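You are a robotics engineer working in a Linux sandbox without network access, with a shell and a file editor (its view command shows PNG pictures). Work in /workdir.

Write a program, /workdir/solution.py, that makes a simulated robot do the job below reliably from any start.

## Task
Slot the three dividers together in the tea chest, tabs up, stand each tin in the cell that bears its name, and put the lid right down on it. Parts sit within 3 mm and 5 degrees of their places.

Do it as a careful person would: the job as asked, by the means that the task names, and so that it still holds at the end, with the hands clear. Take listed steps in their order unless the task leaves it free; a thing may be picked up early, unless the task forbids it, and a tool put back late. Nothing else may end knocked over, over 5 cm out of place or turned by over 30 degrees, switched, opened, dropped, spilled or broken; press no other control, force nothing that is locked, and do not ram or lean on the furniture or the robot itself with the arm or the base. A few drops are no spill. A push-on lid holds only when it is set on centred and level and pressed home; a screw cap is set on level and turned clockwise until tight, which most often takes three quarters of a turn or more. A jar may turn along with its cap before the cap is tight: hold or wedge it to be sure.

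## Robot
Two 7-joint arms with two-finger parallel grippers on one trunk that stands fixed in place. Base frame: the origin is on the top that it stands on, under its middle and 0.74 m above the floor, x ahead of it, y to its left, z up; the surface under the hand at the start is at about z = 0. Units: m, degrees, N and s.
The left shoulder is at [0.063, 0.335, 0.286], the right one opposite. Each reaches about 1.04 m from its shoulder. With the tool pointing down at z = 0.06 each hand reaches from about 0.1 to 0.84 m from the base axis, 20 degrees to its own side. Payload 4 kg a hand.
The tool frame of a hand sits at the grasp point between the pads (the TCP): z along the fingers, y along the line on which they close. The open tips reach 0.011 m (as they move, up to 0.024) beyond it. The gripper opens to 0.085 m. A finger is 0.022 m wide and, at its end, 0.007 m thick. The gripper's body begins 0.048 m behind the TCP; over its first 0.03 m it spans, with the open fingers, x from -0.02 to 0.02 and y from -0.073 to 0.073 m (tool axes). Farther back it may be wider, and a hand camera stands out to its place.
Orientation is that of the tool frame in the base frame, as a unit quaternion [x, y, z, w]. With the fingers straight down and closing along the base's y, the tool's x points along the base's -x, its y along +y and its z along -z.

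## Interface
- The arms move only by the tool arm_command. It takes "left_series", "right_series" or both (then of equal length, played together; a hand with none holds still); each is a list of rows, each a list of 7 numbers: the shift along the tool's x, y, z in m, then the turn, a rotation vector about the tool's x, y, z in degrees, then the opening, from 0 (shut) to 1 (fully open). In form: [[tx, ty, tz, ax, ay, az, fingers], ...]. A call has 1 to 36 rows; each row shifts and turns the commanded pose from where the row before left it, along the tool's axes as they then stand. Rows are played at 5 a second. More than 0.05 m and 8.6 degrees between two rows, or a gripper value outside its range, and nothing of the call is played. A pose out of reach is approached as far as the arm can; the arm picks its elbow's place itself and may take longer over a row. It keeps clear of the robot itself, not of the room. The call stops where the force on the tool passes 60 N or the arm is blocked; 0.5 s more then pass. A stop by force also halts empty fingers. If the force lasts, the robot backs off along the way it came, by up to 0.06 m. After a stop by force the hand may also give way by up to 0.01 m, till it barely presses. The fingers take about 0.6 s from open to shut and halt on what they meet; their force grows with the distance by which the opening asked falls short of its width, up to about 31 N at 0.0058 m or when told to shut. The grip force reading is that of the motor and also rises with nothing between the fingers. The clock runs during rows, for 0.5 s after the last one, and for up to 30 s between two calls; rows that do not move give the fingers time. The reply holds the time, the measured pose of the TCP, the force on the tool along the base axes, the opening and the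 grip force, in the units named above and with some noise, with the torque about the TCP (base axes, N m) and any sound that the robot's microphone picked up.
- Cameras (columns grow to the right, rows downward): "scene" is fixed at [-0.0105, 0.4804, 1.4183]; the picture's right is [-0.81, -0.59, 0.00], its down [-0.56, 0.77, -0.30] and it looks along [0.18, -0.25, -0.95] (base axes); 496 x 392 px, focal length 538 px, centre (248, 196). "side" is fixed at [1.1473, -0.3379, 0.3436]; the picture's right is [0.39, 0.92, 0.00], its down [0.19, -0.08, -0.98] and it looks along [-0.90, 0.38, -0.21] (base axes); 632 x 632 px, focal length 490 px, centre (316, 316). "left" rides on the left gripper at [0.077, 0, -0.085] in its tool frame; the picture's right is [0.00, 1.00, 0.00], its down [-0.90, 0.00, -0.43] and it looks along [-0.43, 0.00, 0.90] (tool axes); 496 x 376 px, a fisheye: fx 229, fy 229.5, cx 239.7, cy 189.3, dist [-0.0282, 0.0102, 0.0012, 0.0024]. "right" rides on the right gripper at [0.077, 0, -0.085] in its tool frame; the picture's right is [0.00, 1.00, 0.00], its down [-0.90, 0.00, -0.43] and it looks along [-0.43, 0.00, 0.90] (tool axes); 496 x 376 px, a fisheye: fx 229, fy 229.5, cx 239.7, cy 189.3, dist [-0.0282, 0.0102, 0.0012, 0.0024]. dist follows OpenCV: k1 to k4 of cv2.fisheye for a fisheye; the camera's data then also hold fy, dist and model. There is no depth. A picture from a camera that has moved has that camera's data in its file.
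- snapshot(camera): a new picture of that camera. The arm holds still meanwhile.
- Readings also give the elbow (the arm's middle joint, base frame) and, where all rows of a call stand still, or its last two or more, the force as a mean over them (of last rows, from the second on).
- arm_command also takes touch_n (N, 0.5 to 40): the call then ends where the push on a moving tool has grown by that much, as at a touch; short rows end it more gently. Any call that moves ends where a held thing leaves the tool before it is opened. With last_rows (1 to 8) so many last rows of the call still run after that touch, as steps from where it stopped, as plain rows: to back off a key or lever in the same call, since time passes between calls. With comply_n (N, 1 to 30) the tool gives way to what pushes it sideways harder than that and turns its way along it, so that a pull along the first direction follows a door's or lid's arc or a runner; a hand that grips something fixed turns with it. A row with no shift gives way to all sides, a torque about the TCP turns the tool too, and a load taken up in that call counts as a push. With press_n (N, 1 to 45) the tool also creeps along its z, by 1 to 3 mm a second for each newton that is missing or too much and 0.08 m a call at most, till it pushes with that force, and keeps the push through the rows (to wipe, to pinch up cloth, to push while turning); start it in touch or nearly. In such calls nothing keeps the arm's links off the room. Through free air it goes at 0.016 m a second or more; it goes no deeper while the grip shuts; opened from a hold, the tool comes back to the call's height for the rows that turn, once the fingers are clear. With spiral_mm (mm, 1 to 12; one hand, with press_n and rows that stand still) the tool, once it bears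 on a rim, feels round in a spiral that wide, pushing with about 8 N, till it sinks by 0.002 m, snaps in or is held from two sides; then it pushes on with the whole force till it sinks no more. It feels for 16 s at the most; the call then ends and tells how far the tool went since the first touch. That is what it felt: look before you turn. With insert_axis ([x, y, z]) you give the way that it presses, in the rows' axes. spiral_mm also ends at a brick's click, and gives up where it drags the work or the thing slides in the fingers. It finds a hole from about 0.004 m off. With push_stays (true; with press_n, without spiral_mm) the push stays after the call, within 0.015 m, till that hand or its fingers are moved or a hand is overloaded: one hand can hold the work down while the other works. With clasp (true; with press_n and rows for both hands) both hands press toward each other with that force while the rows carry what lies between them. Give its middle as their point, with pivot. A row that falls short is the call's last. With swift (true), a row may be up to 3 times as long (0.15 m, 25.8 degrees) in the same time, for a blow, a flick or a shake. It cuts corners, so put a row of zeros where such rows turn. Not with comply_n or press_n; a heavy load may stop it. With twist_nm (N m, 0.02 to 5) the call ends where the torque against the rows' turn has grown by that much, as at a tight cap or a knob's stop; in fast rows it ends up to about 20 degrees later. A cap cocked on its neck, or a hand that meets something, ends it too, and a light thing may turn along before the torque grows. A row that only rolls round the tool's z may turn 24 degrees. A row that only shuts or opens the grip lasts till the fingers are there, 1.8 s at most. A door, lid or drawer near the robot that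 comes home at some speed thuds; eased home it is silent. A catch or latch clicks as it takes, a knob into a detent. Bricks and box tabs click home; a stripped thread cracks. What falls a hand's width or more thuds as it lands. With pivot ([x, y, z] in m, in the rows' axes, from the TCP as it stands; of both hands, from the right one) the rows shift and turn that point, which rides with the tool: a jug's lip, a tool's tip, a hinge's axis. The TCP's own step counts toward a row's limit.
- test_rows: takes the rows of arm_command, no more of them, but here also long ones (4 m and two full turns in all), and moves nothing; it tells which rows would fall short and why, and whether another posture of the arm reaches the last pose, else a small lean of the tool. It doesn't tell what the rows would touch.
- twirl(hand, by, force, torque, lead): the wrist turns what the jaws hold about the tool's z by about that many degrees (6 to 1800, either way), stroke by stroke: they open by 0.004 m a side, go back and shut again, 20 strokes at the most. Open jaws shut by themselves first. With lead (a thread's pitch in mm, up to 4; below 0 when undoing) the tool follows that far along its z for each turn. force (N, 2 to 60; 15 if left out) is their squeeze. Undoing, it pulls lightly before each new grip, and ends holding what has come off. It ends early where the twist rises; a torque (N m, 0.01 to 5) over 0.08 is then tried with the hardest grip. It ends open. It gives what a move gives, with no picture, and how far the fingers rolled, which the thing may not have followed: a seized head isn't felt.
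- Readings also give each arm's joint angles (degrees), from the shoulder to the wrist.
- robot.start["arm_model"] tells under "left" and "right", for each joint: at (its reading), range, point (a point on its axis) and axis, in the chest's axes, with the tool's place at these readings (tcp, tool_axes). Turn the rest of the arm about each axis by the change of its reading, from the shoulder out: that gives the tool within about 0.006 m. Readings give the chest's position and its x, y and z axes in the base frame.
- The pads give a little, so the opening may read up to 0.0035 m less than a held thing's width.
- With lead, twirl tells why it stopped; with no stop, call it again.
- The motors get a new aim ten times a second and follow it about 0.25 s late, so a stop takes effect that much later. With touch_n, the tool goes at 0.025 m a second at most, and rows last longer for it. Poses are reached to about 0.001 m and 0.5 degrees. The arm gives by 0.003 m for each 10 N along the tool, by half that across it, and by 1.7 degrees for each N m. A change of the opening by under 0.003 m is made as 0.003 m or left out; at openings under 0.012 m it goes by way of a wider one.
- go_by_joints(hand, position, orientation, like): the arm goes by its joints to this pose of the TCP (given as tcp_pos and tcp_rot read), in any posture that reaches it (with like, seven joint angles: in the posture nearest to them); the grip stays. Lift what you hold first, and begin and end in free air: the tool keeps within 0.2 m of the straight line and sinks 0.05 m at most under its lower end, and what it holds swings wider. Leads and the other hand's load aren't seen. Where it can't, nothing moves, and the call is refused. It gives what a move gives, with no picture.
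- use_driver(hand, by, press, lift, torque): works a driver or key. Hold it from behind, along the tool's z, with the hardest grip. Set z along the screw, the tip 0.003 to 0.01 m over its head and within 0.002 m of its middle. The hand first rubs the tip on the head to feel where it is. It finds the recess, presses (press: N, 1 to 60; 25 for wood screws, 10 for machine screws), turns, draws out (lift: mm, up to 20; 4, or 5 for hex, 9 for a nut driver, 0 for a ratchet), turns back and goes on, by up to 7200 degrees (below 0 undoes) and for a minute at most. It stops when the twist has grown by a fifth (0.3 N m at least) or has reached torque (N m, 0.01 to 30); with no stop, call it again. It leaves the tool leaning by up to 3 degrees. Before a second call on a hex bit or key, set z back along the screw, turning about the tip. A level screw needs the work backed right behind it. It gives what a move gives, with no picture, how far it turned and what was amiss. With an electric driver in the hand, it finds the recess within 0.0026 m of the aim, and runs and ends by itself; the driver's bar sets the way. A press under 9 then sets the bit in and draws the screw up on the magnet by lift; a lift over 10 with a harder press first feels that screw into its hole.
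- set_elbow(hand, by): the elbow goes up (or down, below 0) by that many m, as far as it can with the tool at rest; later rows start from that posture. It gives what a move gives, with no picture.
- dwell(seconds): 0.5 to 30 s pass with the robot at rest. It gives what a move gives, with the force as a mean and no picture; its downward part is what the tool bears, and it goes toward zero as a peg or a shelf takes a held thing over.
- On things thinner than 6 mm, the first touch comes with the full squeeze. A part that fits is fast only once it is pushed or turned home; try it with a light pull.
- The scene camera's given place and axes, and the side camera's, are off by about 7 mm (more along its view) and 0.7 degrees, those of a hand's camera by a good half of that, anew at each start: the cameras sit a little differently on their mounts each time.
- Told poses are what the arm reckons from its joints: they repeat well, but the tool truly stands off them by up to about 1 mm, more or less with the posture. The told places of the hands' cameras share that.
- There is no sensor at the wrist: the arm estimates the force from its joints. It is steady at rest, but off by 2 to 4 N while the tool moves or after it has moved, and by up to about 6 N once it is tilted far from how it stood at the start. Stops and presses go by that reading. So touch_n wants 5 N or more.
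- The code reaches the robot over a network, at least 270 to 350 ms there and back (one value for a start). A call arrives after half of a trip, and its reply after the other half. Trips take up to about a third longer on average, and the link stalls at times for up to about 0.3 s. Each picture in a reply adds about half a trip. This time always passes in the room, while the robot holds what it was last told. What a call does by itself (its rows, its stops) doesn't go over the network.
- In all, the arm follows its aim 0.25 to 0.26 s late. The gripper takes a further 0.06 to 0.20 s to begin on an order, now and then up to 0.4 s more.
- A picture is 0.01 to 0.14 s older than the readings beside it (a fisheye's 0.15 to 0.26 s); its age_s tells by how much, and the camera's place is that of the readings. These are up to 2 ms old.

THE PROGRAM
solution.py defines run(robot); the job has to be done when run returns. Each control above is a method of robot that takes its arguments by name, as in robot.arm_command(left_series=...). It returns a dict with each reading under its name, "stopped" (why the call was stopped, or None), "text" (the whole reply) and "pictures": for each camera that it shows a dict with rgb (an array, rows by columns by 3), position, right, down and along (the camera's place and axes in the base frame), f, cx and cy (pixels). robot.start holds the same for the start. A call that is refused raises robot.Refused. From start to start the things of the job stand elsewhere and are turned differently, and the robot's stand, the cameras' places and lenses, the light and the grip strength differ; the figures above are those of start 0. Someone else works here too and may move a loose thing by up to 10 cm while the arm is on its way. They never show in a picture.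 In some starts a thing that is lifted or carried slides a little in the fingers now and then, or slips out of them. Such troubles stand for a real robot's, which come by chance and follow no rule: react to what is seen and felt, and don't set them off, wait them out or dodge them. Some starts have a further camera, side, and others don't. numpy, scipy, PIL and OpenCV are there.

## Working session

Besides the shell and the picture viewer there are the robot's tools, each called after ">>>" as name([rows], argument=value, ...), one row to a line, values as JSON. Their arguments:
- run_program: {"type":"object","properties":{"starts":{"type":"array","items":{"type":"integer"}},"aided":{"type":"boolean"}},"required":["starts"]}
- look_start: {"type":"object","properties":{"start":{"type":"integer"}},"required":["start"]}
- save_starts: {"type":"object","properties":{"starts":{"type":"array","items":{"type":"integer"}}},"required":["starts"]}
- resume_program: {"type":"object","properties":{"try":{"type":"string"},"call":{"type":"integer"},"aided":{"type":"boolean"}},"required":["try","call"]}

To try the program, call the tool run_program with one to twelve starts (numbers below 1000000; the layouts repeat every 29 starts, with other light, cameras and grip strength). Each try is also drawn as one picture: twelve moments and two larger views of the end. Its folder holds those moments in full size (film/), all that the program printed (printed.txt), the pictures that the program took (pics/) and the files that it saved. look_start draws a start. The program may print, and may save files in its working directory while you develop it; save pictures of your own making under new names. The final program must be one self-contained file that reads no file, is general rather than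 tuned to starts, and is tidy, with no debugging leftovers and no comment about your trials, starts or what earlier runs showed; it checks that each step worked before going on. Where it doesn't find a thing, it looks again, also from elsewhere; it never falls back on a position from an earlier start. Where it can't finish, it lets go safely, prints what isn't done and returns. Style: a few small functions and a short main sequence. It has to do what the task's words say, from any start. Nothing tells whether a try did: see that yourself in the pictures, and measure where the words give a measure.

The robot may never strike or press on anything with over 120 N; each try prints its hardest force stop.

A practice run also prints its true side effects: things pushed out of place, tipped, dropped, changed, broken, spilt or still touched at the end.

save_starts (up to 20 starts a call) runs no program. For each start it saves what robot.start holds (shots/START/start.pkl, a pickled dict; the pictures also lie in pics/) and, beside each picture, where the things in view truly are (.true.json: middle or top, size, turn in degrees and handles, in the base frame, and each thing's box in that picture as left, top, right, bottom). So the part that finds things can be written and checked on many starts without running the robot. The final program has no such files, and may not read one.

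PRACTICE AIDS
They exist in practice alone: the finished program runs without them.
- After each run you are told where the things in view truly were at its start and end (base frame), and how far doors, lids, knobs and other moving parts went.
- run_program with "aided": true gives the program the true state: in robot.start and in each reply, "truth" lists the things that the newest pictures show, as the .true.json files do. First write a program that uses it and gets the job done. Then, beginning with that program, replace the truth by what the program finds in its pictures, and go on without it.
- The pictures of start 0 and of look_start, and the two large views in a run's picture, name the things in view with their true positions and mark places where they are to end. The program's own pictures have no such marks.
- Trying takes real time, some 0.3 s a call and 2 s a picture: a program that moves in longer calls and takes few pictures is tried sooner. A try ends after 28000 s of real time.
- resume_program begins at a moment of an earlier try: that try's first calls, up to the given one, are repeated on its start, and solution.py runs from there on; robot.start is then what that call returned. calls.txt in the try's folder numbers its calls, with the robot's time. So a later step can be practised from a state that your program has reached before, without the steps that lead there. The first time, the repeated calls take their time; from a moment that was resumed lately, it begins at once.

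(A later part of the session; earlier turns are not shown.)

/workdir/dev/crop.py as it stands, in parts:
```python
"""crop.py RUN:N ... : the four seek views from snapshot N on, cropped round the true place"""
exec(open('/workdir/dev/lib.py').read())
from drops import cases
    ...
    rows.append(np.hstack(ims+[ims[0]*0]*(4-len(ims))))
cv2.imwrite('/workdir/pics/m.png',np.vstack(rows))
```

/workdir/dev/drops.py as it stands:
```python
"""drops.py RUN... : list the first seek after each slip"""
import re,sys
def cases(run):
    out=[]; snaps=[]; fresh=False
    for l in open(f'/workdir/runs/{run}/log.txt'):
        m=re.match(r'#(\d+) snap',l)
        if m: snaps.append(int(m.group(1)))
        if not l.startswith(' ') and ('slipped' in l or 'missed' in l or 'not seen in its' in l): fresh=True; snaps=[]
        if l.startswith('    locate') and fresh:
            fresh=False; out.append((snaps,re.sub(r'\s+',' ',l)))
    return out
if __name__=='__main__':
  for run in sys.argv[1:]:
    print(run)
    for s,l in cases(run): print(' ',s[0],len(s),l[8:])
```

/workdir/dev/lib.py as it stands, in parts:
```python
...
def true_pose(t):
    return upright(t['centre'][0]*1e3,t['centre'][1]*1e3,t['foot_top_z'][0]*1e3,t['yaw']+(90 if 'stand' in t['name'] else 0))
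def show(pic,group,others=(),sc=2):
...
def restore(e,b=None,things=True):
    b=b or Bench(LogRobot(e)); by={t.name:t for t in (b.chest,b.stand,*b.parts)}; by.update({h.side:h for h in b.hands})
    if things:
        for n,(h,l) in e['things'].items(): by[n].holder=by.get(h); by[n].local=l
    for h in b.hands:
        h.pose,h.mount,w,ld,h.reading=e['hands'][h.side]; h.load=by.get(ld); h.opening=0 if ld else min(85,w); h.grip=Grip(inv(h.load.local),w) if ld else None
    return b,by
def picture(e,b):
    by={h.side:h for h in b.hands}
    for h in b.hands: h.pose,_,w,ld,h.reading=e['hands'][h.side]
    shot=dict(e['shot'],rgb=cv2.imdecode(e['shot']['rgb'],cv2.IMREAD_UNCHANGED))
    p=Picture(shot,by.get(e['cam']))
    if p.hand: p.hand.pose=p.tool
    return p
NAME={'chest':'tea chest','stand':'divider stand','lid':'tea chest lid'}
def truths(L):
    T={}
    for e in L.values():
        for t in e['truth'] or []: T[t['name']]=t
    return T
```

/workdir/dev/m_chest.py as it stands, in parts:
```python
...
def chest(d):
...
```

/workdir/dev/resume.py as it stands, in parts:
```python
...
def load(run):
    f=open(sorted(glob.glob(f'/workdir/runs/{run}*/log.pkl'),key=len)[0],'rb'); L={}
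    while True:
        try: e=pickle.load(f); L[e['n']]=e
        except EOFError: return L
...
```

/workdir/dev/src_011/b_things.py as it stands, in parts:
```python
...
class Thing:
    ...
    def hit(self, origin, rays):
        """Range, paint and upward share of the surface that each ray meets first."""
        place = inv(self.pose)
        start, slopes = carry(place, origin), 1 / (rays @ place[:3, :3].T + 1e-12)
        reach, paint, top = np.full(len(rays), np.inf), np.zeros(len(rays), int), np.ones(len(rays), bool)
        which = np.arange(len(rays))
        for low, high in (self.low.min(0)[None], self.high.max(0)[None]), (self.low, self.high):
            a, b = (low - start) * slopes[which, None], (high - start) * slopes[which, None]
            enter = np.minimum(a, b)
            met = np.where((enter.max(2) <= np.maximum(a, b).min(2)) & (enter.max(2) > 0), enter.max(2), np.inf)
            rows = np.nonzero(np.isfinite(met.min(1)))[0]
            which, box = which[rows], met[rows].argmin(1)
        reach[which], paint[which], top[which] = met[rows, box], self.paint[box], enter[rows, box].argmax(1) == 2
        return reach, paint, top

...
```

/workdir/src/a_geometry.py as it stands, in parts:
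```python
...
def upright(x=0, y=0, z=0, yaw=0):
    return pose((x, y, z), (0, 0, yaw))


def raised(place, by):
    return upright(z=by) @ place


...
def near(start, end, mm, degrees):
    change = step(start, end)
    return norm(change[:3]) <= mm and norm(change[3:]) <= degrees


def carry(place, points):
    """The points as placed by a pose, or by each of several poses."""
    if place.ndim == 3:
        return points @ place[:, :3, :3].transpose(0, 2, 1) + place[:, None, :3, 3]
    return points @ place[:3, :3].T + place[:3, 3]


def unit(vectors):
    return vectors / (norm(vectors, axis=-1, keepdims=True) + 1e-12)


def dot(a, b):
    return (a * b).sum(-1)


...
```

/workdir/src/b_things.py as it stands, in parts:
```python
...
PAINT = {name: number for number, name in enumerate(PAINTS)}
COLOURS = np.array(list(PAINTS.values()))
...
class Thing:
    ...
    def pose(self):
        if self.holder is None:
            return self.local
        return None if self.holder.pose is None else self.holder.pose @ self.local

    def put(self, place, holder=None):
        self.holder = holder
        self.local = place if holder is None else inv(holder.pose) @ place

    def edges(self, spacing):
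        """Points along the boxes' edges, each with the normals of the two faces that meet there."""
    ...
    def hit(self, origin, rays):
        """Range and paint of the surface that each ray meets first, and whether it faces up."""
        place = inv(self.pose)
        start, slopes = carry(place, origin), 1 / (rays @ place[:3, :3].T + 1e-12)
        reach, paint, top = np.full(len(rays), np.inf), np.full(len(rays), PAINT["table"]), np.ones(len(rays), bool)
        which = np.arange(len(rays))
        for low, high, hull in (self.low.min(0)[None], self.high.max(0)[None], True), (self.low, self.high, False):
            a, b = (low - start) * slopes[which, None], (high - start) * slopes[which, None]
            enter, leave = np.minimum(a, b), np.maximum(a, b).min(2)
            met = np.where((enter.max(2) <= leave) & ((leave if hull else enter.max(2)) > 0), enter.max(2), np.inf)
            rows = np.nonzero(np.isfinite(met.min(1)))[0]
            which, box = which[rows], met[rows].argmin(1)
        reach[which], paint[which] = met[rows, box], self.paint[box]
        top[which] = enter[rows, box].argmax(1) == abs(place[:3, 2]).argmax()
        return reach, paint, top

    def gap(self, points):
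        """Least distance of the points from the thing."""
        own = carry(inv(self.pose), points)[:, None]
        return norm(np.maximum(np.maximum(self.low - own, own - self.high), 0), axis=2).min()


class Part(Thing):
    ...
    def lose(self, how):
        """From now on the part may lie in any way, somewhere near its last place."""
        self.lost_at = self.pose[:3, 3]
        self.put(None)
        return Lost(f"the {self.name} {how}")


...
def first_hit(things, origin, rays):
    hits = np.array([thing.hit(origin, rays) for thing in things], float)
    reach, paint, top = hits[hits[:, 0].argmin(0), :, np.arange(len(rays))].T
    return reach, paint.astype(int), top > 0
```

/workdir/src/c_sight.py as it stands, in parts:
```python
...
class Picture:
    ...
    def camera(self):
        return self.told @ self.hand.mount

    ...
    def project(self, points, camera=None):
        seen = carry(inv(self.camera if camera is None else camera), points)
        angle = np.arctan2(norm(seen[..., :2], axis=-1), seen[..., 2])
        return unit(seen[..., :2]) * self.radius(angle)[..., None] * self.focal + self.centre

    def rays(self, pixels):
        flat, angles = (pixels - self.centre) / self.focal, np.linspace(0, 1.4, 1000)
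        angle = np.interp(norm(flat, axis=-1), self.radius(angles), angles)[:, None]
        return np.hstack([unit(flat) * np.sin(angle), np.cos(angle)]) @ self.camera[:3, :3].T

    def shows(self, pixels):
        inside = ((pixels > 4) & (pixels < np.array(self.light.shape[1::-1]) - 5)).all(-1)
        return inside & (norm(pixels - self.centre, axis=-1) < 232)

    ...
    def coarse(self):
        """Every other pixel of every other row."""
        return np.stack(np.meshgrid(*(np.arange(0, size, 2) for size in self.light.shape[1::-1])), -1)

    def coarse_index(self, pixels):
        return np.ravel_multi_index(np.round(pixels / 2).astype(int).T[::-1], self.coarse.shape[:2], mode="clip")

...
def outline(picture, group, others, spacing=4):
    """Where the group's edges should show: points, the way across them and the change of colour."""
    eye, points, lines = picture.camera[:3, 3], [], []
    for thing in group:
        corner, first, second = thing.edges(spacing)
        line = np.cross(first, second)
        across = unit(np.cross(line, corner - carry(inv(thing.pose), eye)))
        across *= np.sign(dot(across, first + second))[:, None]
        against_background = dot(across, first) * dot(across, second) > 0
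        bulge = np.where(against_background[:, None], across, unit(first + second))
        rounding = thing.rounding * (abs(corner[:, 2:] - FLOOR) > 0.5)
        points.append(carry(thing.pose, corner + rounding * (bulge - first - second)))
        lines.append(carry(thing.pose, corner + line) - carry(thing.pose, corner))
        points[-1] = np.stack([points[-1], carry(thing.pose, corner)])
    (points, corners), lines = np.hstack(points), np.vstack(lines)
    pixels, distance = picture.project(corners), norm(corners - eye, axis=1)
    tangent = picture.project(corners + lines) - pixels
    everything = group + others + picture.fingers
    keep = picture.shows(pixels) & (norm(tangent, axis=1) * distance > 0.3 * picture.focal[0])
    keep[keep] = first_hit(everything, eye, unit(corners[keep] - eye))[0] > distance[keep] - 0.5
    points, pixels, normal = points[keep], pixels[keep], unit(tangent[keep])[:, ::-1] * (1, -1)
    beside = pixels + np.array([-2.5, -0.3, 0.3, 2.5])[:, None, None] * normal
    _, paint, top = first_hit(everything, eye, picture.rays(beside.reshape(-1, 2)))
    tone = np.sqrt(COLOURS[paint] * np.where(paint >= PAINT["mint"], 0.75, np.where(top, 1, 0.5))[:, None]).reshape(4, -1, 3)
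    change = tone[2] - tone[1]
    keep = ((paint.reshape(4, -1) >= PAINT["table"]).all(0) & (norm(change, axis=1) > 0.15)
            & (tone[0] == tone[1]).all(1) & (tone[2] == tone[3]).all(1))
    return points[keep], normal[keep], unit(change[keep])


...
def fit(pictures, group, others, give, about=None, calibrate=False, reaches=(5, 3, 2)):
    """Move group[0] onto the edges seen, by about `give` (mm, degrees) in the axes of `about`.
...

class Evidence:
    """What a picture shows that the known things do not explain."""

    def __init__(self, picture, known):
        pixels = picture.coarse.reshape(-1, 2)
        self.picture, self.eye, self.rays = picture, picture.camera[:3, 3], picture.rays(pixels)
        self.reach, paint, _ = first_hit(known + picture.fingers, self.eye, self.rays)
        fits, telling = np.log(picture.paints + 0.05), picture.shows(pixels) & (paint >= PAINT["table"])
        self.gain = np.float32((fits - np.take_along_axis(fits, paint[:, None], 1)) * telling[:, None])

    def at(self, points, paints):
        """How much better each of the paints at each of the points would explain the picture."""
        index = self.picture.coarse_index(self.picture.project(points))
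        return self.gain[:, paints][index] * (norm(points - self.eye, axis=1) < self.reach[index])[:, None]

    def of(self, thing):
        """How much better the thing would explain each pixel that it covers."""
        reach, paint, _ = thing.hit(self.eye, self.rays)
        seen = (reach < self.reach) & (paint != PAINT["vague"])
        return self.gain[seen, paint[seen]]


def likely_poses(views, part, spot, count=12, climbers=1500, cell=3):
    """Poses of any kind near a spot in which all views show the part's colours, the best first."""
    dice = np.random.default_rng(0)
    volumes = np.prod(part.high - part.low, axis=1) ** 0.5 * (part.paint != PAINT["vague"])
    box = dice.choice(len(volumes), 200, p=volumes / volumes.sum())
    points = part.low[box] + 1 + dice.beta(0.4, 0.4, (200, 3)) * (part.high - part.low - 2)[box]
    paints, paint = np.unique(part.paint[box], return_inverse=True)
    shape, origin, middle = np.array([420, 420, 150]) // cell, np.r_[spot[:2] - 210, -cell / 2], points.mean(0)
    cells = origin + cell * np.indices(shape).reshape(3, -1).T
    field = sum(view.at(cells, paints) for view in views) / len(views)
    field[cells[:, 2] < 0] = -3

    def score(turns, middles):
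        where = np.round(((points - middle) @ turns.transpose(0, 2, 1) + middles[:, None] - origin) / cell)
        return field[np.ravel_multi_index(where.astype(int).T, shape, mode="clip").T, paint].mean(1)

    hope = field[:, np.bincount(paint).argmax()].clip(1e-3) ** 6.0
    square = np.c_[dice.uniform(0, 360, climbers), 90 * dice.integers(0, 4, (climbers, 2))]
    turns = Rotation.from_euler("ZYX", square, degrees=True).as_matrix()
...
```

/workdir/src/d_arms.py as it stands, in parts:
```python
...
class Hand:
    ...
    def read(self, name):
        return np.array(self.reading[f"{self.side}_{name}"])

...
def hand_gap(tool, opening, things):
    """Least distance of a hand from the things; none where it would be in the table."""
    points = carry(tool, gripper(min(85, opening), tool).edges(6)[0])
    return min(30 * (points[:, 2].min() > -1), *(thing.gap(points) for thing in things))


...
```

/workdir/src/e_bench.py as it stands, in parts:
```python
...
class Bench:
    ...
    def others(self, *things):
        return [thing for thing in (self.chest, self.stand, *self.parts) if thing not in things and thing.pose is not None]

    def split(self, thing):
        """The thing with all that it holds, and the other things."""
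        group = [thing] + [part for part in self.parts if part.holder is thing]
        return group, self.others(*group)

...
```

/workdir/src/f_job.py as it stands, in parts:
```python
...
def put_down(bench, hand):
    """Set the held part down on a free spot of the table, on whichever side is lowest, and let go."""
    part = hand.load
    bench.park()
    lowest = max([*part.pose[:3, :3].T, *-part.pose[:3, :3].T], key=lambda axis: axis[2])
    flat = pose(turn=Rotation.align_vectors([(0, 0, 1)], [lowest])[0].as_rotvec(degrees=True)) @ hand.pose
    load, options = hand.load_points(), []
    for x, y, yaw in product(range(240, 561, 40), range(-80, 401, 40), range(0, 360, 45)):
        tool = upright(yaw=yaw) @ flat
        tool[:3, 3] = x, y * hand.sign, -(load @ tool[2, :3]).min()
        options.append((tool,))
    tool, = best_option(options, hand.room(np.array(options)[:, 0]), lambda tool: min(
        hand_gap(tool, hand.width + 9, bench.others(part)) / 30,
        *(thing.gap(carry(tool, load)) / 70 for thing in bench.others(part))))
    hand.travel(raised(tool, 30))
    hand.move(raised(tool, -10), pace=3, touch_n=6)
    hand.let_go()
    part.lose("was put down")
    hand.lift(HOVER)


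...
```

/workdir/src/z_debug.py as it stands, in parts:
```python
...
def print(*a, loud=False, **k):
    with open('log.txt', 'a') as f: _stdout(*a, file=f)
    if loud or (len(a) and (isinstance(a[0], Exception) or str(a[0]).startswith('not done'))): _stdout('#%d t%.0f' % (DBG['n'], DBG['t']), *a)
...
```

```bash
cd /workdir; python - <<'E'
def sub(path, old, new):
    t=open(path).read(); assert t.count(old)==1, (path, old); open(path,'w').write(t.replace(old,new))
B,C,D,E,F='src/b_things.py','src/c_sight.py','src/d_arms.py','src/e_bench.py','src/f_job.py'
sub(B,'''    def gap(self, points):
        """Least distance of the points from the thing."""
        own = carry(inv(self.pose), points)[:, None]
        return norm(np.maximum(np.maximum(self.low - own, own - self.high), 0), axis=2).min()
''','''    def gaps(self, points, most):
        """How far each point is from the thing, as far as that is below `most`."""
        own, gaps = carry(inv(self.pose), points), np.full(len(points), float(most))
        close = ((own > self.low.min(0) - most) & (own < self.high.max(0) + most)).all(1)
        own = own[close, None]
        gaps[close] = norm(np.maximum(np.maximum(self.low - own, own - self.high), 0), axis=2).min(1, initial=most)
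        return gaps
''')
sub(B,'''        self.lost_at = self.pose[:3, 3]
''','''        self.lost_at = self.pose
''')
sub(D,'''*(thing.gap(points) for thing in things))''','''*(thing.gaps(points, 30).min() for thing in things))''')
sub(F,'''thing.gap(carry(tool, load)) / 70''','''thing.gaps(carry(tool, load), 70).min() / 70''')
sub(C,'''    tone = np.sqrt(COLOURS[paint] * np.where(paint >= PAINT["mint"], 0.75, np.where(top, 1, 0.5))[:, None]).reshape(4, -1, 3)
''','''    shade = np.where(top, 1, 0.5) if group[0].pose[2, 2] > 0.99 else np.ones(len(top))
    tone = np.sqrt(COLOURS[paint] * np.where(paint >= PAINT["mint"], 0.75, shade)[:, None]).reshape(4, -1, 3)
''')
sub(B,'''        reach[which], paint[which] = met[rows, box], self.paint[box]
        top[which] = enter[rows, box].argmax(1) == abs(place[:3, 2]).argmax()
''','''        reach[which], paint[which], top[which] = met[rows, box], self.paint[box], enter[rows, box].argmax(1) == 2
''')
t=open(C).read(); i=t.index('class Evidence:')
t=t[:i]+'''class Evidence:
    """What a picture shows that the known things do not explain."""

    def __init__(self, picture, known):
        pixels = picture.coarse.reshape(-1, 2)
        self.picture, self.eye, self.rays = picture, picture.camera[:3, 3], picture.rays(pixels)
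        self.reach, self.paint, _ = first_hit(known + picture.fingers, self.eye, self.rays)
        self.reach[~picture.shows(pixels) | (self.paint < PAINT["table"])] = 0
        fits = np.float32(np.log(picture.paints + 0.05))
        self.gain = fits - np.take_along_axis(fits, self.paint[:, None], 1)

    def at(self, points, paints):
        """How much better each of the paints at each of the points would explain the picture."""
        index = self.picture.coarse_index(self.picture.project(points))
        return self.gain[:, paints][index] * (norm(points - self.eye, axis=1) < self.reach[index])[:, None]

    def of(self, thing):
        """How much better the thing would explain each pixel that it changes."""
        reach, paint, _ = thing.hit(self.eye, self.rays)
        seen = (reach < self.reach) & (paint != self.paint) & (paint != PAINT["vague"])
        return self.gain[seen, paint[seen]]


def climb(places, score, middle, size, dice):
    """Better each of many poses by random shifts, and turns about a point, that grow ever smaller."""
    scores = score(places)
    for reach in np.geomspace(15, 0.7, 120):
        steps = dice.normal(0, reach, (len(places), 6)) * (dice.random((len(places), 6)) < 0.4)
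        tries = places.copy()
        tries[:, :3, :3] = Rotation.from_rotvec(steps[:, 3:] / size).as_matrix() @ places[:, :3, :3]
        tries[:, :3, 3] += steps[:, :3] + (places - tries)[:, :3, :3] @ middle
        new_scores = score(tries)
        better = new_scores > scores
        places[better], scores[better] = tries[better], new_scores[better]
    return places[np.argsort(-scores)]


def likely_poses(views, part, others, last, cell=3):
    """Poses of any kind in which all views show the part's colours: around its last pose, and straight below it."""
    dice = np.random.default_rng(0)
    sizes = np.prod(part.high - part.low, axis=1) ** 0.5 * (part.paint != PAINT["vague"])
    box = dice.choice(len(sizes), 200, p=sizes / sizes.sum())
    points = part.low[box] + 1 + dice.beta(0.4, 0.4, (200, 3)) * (part.high - part.low - 2)[box]
    paints, paint = np.unique(part.paint[box], return_inverse=True)
    shape, origin, middle = np.array([440, 440, 160]) // cell, np.r_[last[:2, 3] - 220, -cell / 2], points.mean(0)
    cells = origin + cell * np.indices(shape).reshape(3, -1).T
    field = sum(view.at(cells, paints) for view in views) / len(views)
    field[np.any([other.gaps(cells, 1) == 0 for other in others], axis=0)] = -1.5
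    field[((cells == cells.min(0)) | (cells == cells.max(0))).any(1)] = -3

    def score(places):
        where = np.round((carry(places, points) - origin) / cell).astype(int)
        return field[np.ravel_multi_index(where.T, shape, mode="clip").T, paint].mean(1)

    hope = np.float64(field[:, np.bincount(paint).argmax()]).clip(1e-3) ** 4 / (80 ** 2 + norm(cells - last[:3, 3], axis=1) ** 2)
    around = [upright(*spot, dice.uniform(0, 360)) @ pose(turn=(90 * dice.integers(4), 0, 0))
              @ pose(turn=(0, 90 * dice.integers(4), 0)) @ pose(-middle) for spot in dice.choice(cells, 1500, p=hope / hope.sum())]
    below = [raised(last, -dice.uniform(0, last[2, 3] + 1)) for _ in range(100)]
    for starts, count in (around, 10), (below, 2):
        found = []
        for place in climb(np.array(starts), score, middle, points.std(0).max(), dice):
            alike = [near(place @ pose(middle), known @ upright(yaw=flip) @ pose(middle), *limits)
                     for known in found for flip in part.flips for limits in ((10, 20), (50, 180))]
            if not any(alike[0::2]) and sum(alike[1::2]) < 7 * len(part.flips):
                found.append(place)
                yield place
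            if len(found) == count:
                break


def locate(pictures, part, others, last):
    """Find a part that lies in any way near its last pose. Returns how well it shows, and its share of edges."""
    views, guesses = [Evidence(picture, others) for picture in pictures], []
    for place in likely_poses(views, part, others, last):
        part.put(place)
        share = fit(pictures, [part], others, (3, 3, 3, 4, 4, 4), reaches=(7, 5, 3, 2))
        gains = np.concatenate([view.of(part) for view in views])
        guesses.append((gains.sum() * (0.3 + share), gains.sum() / (len(gains) + 100), share, part.pose))
    _, gain, share, place = max(guesses, key=lambda guess: guess[0])
    part.put(place)
    return gain, share


'''
open(C,'w').write(t)
E
cat > dev/t_loc.py <<'E'
"""t_loc.py [-f filter] RUN... : locate on the first seek after each slip"""
exec(open('/workdir/dev/lib.py').read())
from drops import cases
def seeks(run,flt=''):
    L=load(run); K=sorted(L)
    for s,l in cases(run):
        name=l[8:].split(' [')[0]
        if flt not in name and flt!=str(s[0]): continue
        s=s[:4]; b,by=restore(L[s[0]]); p=by[name]; pics=[picture(L[k],b) for k in s]
        last=L[s[0]]['extra']['lost'][name]
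        if last.shape==(3,):
            prev=max(k for k in K if k<s[0]); _,by0=restore(L[prev]); R=by0[name].pose
            R=np.eye(4) if R is None else R
            if last[2]>20 and norm(last[:2]-b.chest.pose[:2,3])<100: R=b.chest.pose@p.home
            last=np.r_[np.c_[R[:3,:3],last],[[0,0,0,1]]]
        T=truths({j:L[j] for j in s}).get(NAME.get(name,name))
        yield s[0],b,p,pics,last,T
if __name__=='__main__':
  a=sys.argv[1:]; flt=''
  if a[0]=='-f': flt=a[1]; a=a[2:]
  out={}
  for run in a:
    for n,b,p,pics,last,T in seeks(run,flt):
        t0=time.time(); g,s=locate(pics,p,b.others(p),last); P=p.pose
        lo=carry(P,p.edges(5)[0]); c=(lo.min(0)+lo.max(0))/2
        tr='' if T is None else 'off %s foot %.1f/%.0f tilt %.0f/%s'%((c-1e3*np.array(T['centre']))[:2].round(),lo[:,2].min(),1e3*T['foot_top_z'][0],np.degrees(np.arccos(P[2,2])),T['tilt'])
        print(run[4:],n,p.name[:6],'gain %.2f share %.2f'%(g,s),tr,'%.0fs'%(time.time()-t0),flush=True)
        pickle.dump(P,open(f'/tmp/loc_{run}_{n}.pkl','wb'))
E
export OMP_NUM_THREADS=1 OPENBLAS_NUM_THREADS=1; (python dev/t_loc.py 012_start0 012_start1 > /tmp/a.txt 2>&1 & python dev/t_loc.py 012_start2 012_start14 > /tmp/b.txt 2>&1; wait); cat /tmp/a.txt /tmp/b.txt | sed 's/start//; s/  */ /g'
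```

```text
0 45 twin t gain 0.41 share 0.86 off [-2. 0.] foot 8.6/10 tilt 20/20 10s
0 85 long d gain 2.49 share 0.65 off [-4. -8.] foot 5.5/5 tilt 68/68 9s
0 143 middle gain 1.96 share 0.60 off [3. 1.] foot -2.5/-1 tilt 61/61 9s
0 212 lemon gain 2.39 share 0.79 off [1. 0.] foot -1.5/0 tilt 1/0 8s
0 254 rooibo gain 0.50 share 0.42 off [ -52. -419.] foot 8.0/0 tilt 14/90 8s
0 304 rooibo gain 2.40 share 0.87 off [-5. 4.] foot -1.6/0 tilt 91/90 9s
0 354 breakf gain 1.25 share 0.84 off [ 1. -0.] foot -1.7/0 tilt 1/0 10s
0 391 mint t gain 1.93 share 0.93 off [ 0. -1.] foot -1.9/0 tilt 1/0 8s
0 469 assam gain 2.34 share 0.93 off [ 7. -4.] foot -1.1/0 tilt 90/90 9s
0 486 assam gain 2.32 share 0.85 off [ 7. -4.] foot -1.7/0 tilt 90/90 9s
0 502 assam gain 2.30 share 0.87 off [ 7. -4.] foot -1.5/0 tilt 90/90 9s
0 530 earl g gain 1.47 share 0.77 off [3. 2.] foot 10.1/10 tilt 1/0 9s
0 566 lid gain 2.02 share 0.70 off [ 0. -2.] foot -1.2/0 tilt 0/0 18s
1 47 twin t gain 0.14 share 0.89 off [ 3. -0.] foot 9.2/10 tilt 20/20 9s
1 407 middle gain 2.39 share 0.64 off [ 1. -4.] foot 15.8/18 tilt 75/80 10s
1 480 lemon gain 2.25 share 0.87 off [1. 1.] foot -0.2/0 tilt 1/0 11s
1 660 rooibo gain 1.99 share 0.83 off [1. 1.] foot -1.3/0 tilt 3/0 10s
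2 47 twin t gain 0.41 share 0.36 off [-183. -43.] foot 90.9/10 tilt 64/0 8s
2 285 long d gain 2.17 share 0.30 off [-4. -5.] foot 22.9/51 tilt 14/90 9s
2 520 middle gain 2.26 share 0.60 off [-2. -0.] foot 20.1/22 tilt 93/90 10s
Traceback (most recent call last):
 File "/workdir/dev/t_loc.py", line 24, in <module>
 t0=time.time(); g,s=locate(pics,p,b.others(p),last); P=p.pose
 ~~~~~~^^^^^^^^^^^^^^^^^^^^^^^^^
 File "/workdir/src/c_sight.py", line 330, in locate
 for place in likely_poses(views, part, others, last):
 ~~~~~~~~~~~~^^^^^^^^^^^^^^^^^^^^^^^^^^^
 File "/workdir/src/c_sight.py", line 314, in likely_poses
 below = [raised(last, -dice.uniform(0, last[2, 3] + 1)) for _ in range(100)]
 ~~~~~~~~~~~~^^^^^^^^^^^^^^^^^^^
 File "numpy/random/_generator.pyx", line 1098, in numpy.random._generator.Generator.uniform
 File "numpy/random/_common.pyx", line 635, in numpy.random._common.cont
 File "numpy/random/_common.pyx", line 433, in numpy.random._common.check_constraint
ValueError: high - low < 0
```

```bash
cd /workdir; sed -i 's/-dice.uniform(0, last\[2, 3\] + 1)/-dice.random() * last[2, 3]/' src/c_sight.py; cat > dev/see_loc.py <<'E'
"""see_loc.py RUN:N[:home] ... : seek views with the located pose, and the gain of the main paint"""
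import sys; sys.path.insert(0,'/workdir/dev')
from t_loc import *
rows=[]
for a in sys.argv[1:]:
    run,n,*h=a.split(':')
    for n,b,p,pics,last,T in seeks(run,n):
        p.put(b.chest.pose@p.home if h else pickle.load(open(f'/tmp/loc_{run}_{n}.pkl','rb'))); r1=[]; r2=[]
        for pic in pics:
            c=pic.project(carry(p.pose,p.high.max(0)*(0,0,.5))).round().astype(int).clip(90,(405,285))
            cut=lambda im: im[2*c[1]-130:2*c[1]+130,2*c[0]-170:2*c[0]+170]
            r1.append(cut(show(pic,[p],b.others(p))))
            e=Evidence(pic,b.others(p)); g=(e.gain[:,p.paint[0]]*(e.reach>0)).reshape(pic.coarse.shape[:2])
            r2.append(cut(cv2.resize(np.uint8(np.clip(128+42*g,0,255)),None,fx=4,fy=4,interpolation=0)[...,None].repeat(3,2)))
        rows+=[np.hstack(r+[r[0]*0]*(4-len(r))) for r in (r1,r2)]
cv2.imwrite('/workdir/pics/m.png',np.vstack(rows))
E
python dev/see_loc.py 012_start2:47:home 012_start2:285
```

```text
(no output)
```

View /workdir/pics/m.png

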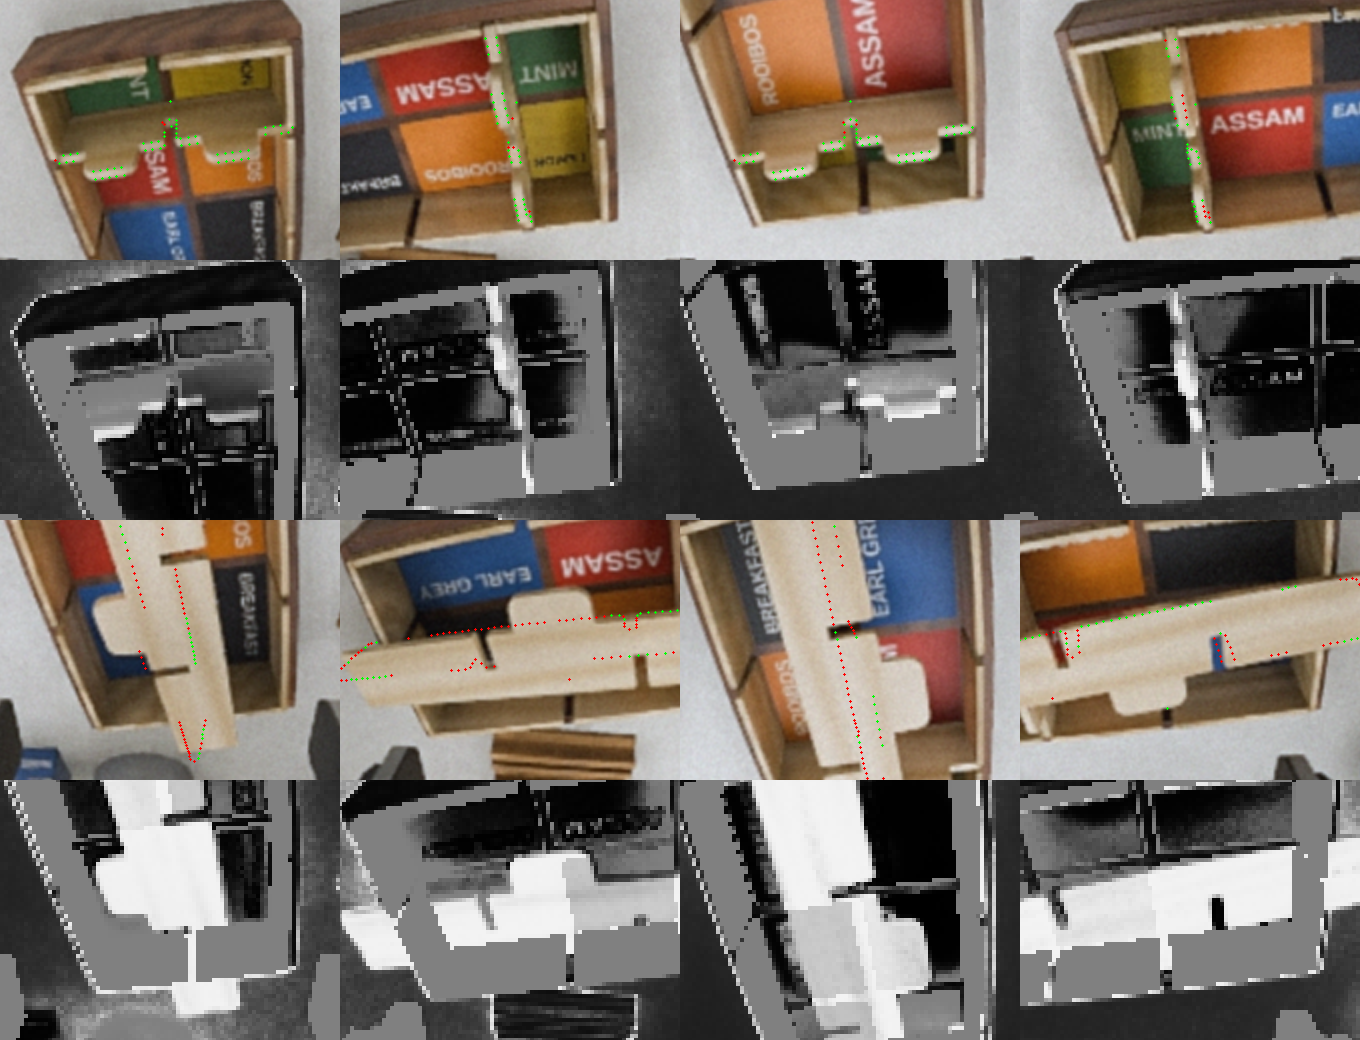

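```bash
cd /workdir; python - <<'E'
def sub(path, old, new):
    t=open(path).read(); assert t.count(old)==1, (path, old); open(path,'w').write(t.replace(old,new))
C='src/c_sight.py'
sub(C,'''        fits = np.float32(np.log(picture.paints + 0.05))
''','''        alike = np.float32(picture.paints)
        alike[:, PAINT["maple"]] += 0.5 * alike[:, PAINT["oak"]]    # maple in the shade
        fits = np.log(alike + 0.05)
''')
sub(C,'''        alike = np.float32(picture.paints)
''','''        alike = picture.paints.astype(np.float32)
''')
sub(C,'''    field = sum(view.at(cells, paints) for view in views) / len(views)
''','''    field = np.stack([view.at(cells, paints) for view in views], -1)
''')
sub(C,'''        where = np.round((carry(places, points) - origin) / cell).astype(int)
        return field[np.ravel_multi_index(where.T, shape, mode="clip").T, paint].mean(1)

    hope = np.float64(field[:, np.bincount(paint).argmax()]).clip(1e-3)''','''        where = np.round((carry(places, points) - origin) / cell).astype(int)
        areas = abs(unit(eyes - places[:, None, :3, 3]) @ places[:, :3, :3]) @ (1 / np.ptp(points, axis=0))
        return dot(field[np.ravel_multi_index(where.T, shape, mode="clip").T, paint].mean(1), areas)

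    hope = np.float64(field[:, np.bincount(paint).argmax()].mean(1)).clip(1e-3)''')
sub(C,'''    dice = np.random.default_rng(0)
''','''    dice, eyes = np.random.default_rng(0), np.array([view.eye for view in views])
''')
sub(C,'dice.beta(0.4, 0.4,','dice.beta(0.6, 0.6,')
E
export OMP_NUM_THREADS=1 OPENBLAS_NUM_THREADS=1; (python dev/t_loc.py 012_start0 012_start1 > /tmp/a.txt 2>&1 & python dev/t_loc.py 012_start2 012_start14 > /tmp/b.txt 2>&1; wait); cat /tmp/a.txt /tmp/b.txt | sed 's/start//; s/  */ /g; s/gain/g/; s/share/s/' | grep -v "^0 486\|^0 502"
```

```text
0 45 twin t g 1.28 s 0.86 off [-2. 0.] foot 8.6/10 tilt 20/20 10s
0 85 long d g 2.52 s 0.65 off [-4. -8.] foot 5.5/5 tilt 68/68 10s
0 143 middle g 2.20 s 0.67 off [3. 0.] foot -1.4/-1 tilt 64/61 11s
0 212 lemon g 2.15 s 0.40 off [1. 2.] foot -16.3/0 tilt 166/0 11s
0 254 rooibo g 0.43 s 0.81 off [ 117. -472.] foot 94.3/0 tilt 101/90 10s
0 304 rooibo g 2.40 s 0.87 off [-5. 4.] foot -1.6/0 tilt 91/90 11s
0 354 breakf g 1.25 s 0.83 off [ 1. -0.] foot -1.7/0 tilt 1/0 11s
0 391 mint t g 1.93 s 0.91 off [ 1. -1.] foot -1.8/0 tilt 1/0 10s
0 469 assam g 2.34 s 0.93 off [ 7. -4.] foot -1.2/0 tilt 90/90 10s
0 530 earl g g 1.23 s 0.65 off [-0. 2.] foot 8.5/10 tilt 13/0 11s
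0 566 lid g 2.02 s 0.70 off [ 0. -2.] foot -1.2/0 tilt 0/0 16s
1 47 twin t g 1.22 s 0.89 off [ 3. -0.] foot 9.2/10 tilt 20/20 10s
1 407 middle g 2.39 s 0.67 off [ 1. -4.] foot 17.3/18 tilt 74/80 10s
1 480 lemon g 2.25 s 0.86 off [1. 1.] foot -0.2/0 tilt 1/0 10s
1 660 rooibo g 2.00 s 0.79 off [1. 1.] foot -1.2/0 tilt 2/0 10s
2 47 twin t g 1.20 s 0.90 off [-1. -1.] foot 10.0/10 tilt 0/0 9s
2 285 long d g 2.31 s 0.58 off [-0. -7.] foot 50.3/51 tilt 83/90 11s
2 520 middle g 2.29 s 0.59 off [-2. -0.] foot 20.5/22 tilt 92/90 11s
2 642 lemon g 2.49 s 0.89 off [ 0. -1.] foot -0.5/0 tilt 1/0 13s
2 660 lemon g 2.33 s 0.85 off [-4. 4.] foot -1.1/0 tilt 92/90 10s
2 678 lemon g 2.33 s 0.87 off [-5. 4.] foot -0.9/0 tilt 91/90 10s
2 755 rooibo g 1.59 s 0.23 off [ 2. -1.] foot 42.6/41 tilt 108/33 12s
2 866 breakf g 2.37 s 0.26 off [-17. -34.] foot -1.9/-11 tilt 156/133 9s
14 47 twin t g 0.94 s 0.37 off [200. 19.] foot 72.4/6 tilt 4/0 8s
14 269 long d g 2.43 s 0.53 off [0. 2.] foot -2.0/-1 tilt 61/61 10s
14 347 middle g 2.25 s 0.78 off [8. 3.] foot 15.9/16 tilt 51/50 11s
14 388 lemon g 2.33 s 0.92 off [0. 1.] foot -0.7/0 tilt 0/0 11s
14 429 rooibo g 2.42 s 0.90 off [-2. 3.] foot -1.1/0 tilt 90/90 9s
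14 477 breakf g 1.18 s 0.95 off [1. 1.] foot -0.6/0 tilt 0/0 10s
14 513 mint t g 0.89 s 0.42 off [ 3. -3.] foot 10.1/10 tilt 4/0 10s
14 619 assam g 2.32 s 0.92 off [2. 0.] foot -1.1/0 tilt 90/90 11s
14 671 earl g g 2.34 s 0.91 off [1. 1.] foot -0.7/0 tilt 0/0 12s
14 707 lid g 2.22 s 0.77 off [ 1. -0.] foot -1.2/0 tilt 0/0 15s
```

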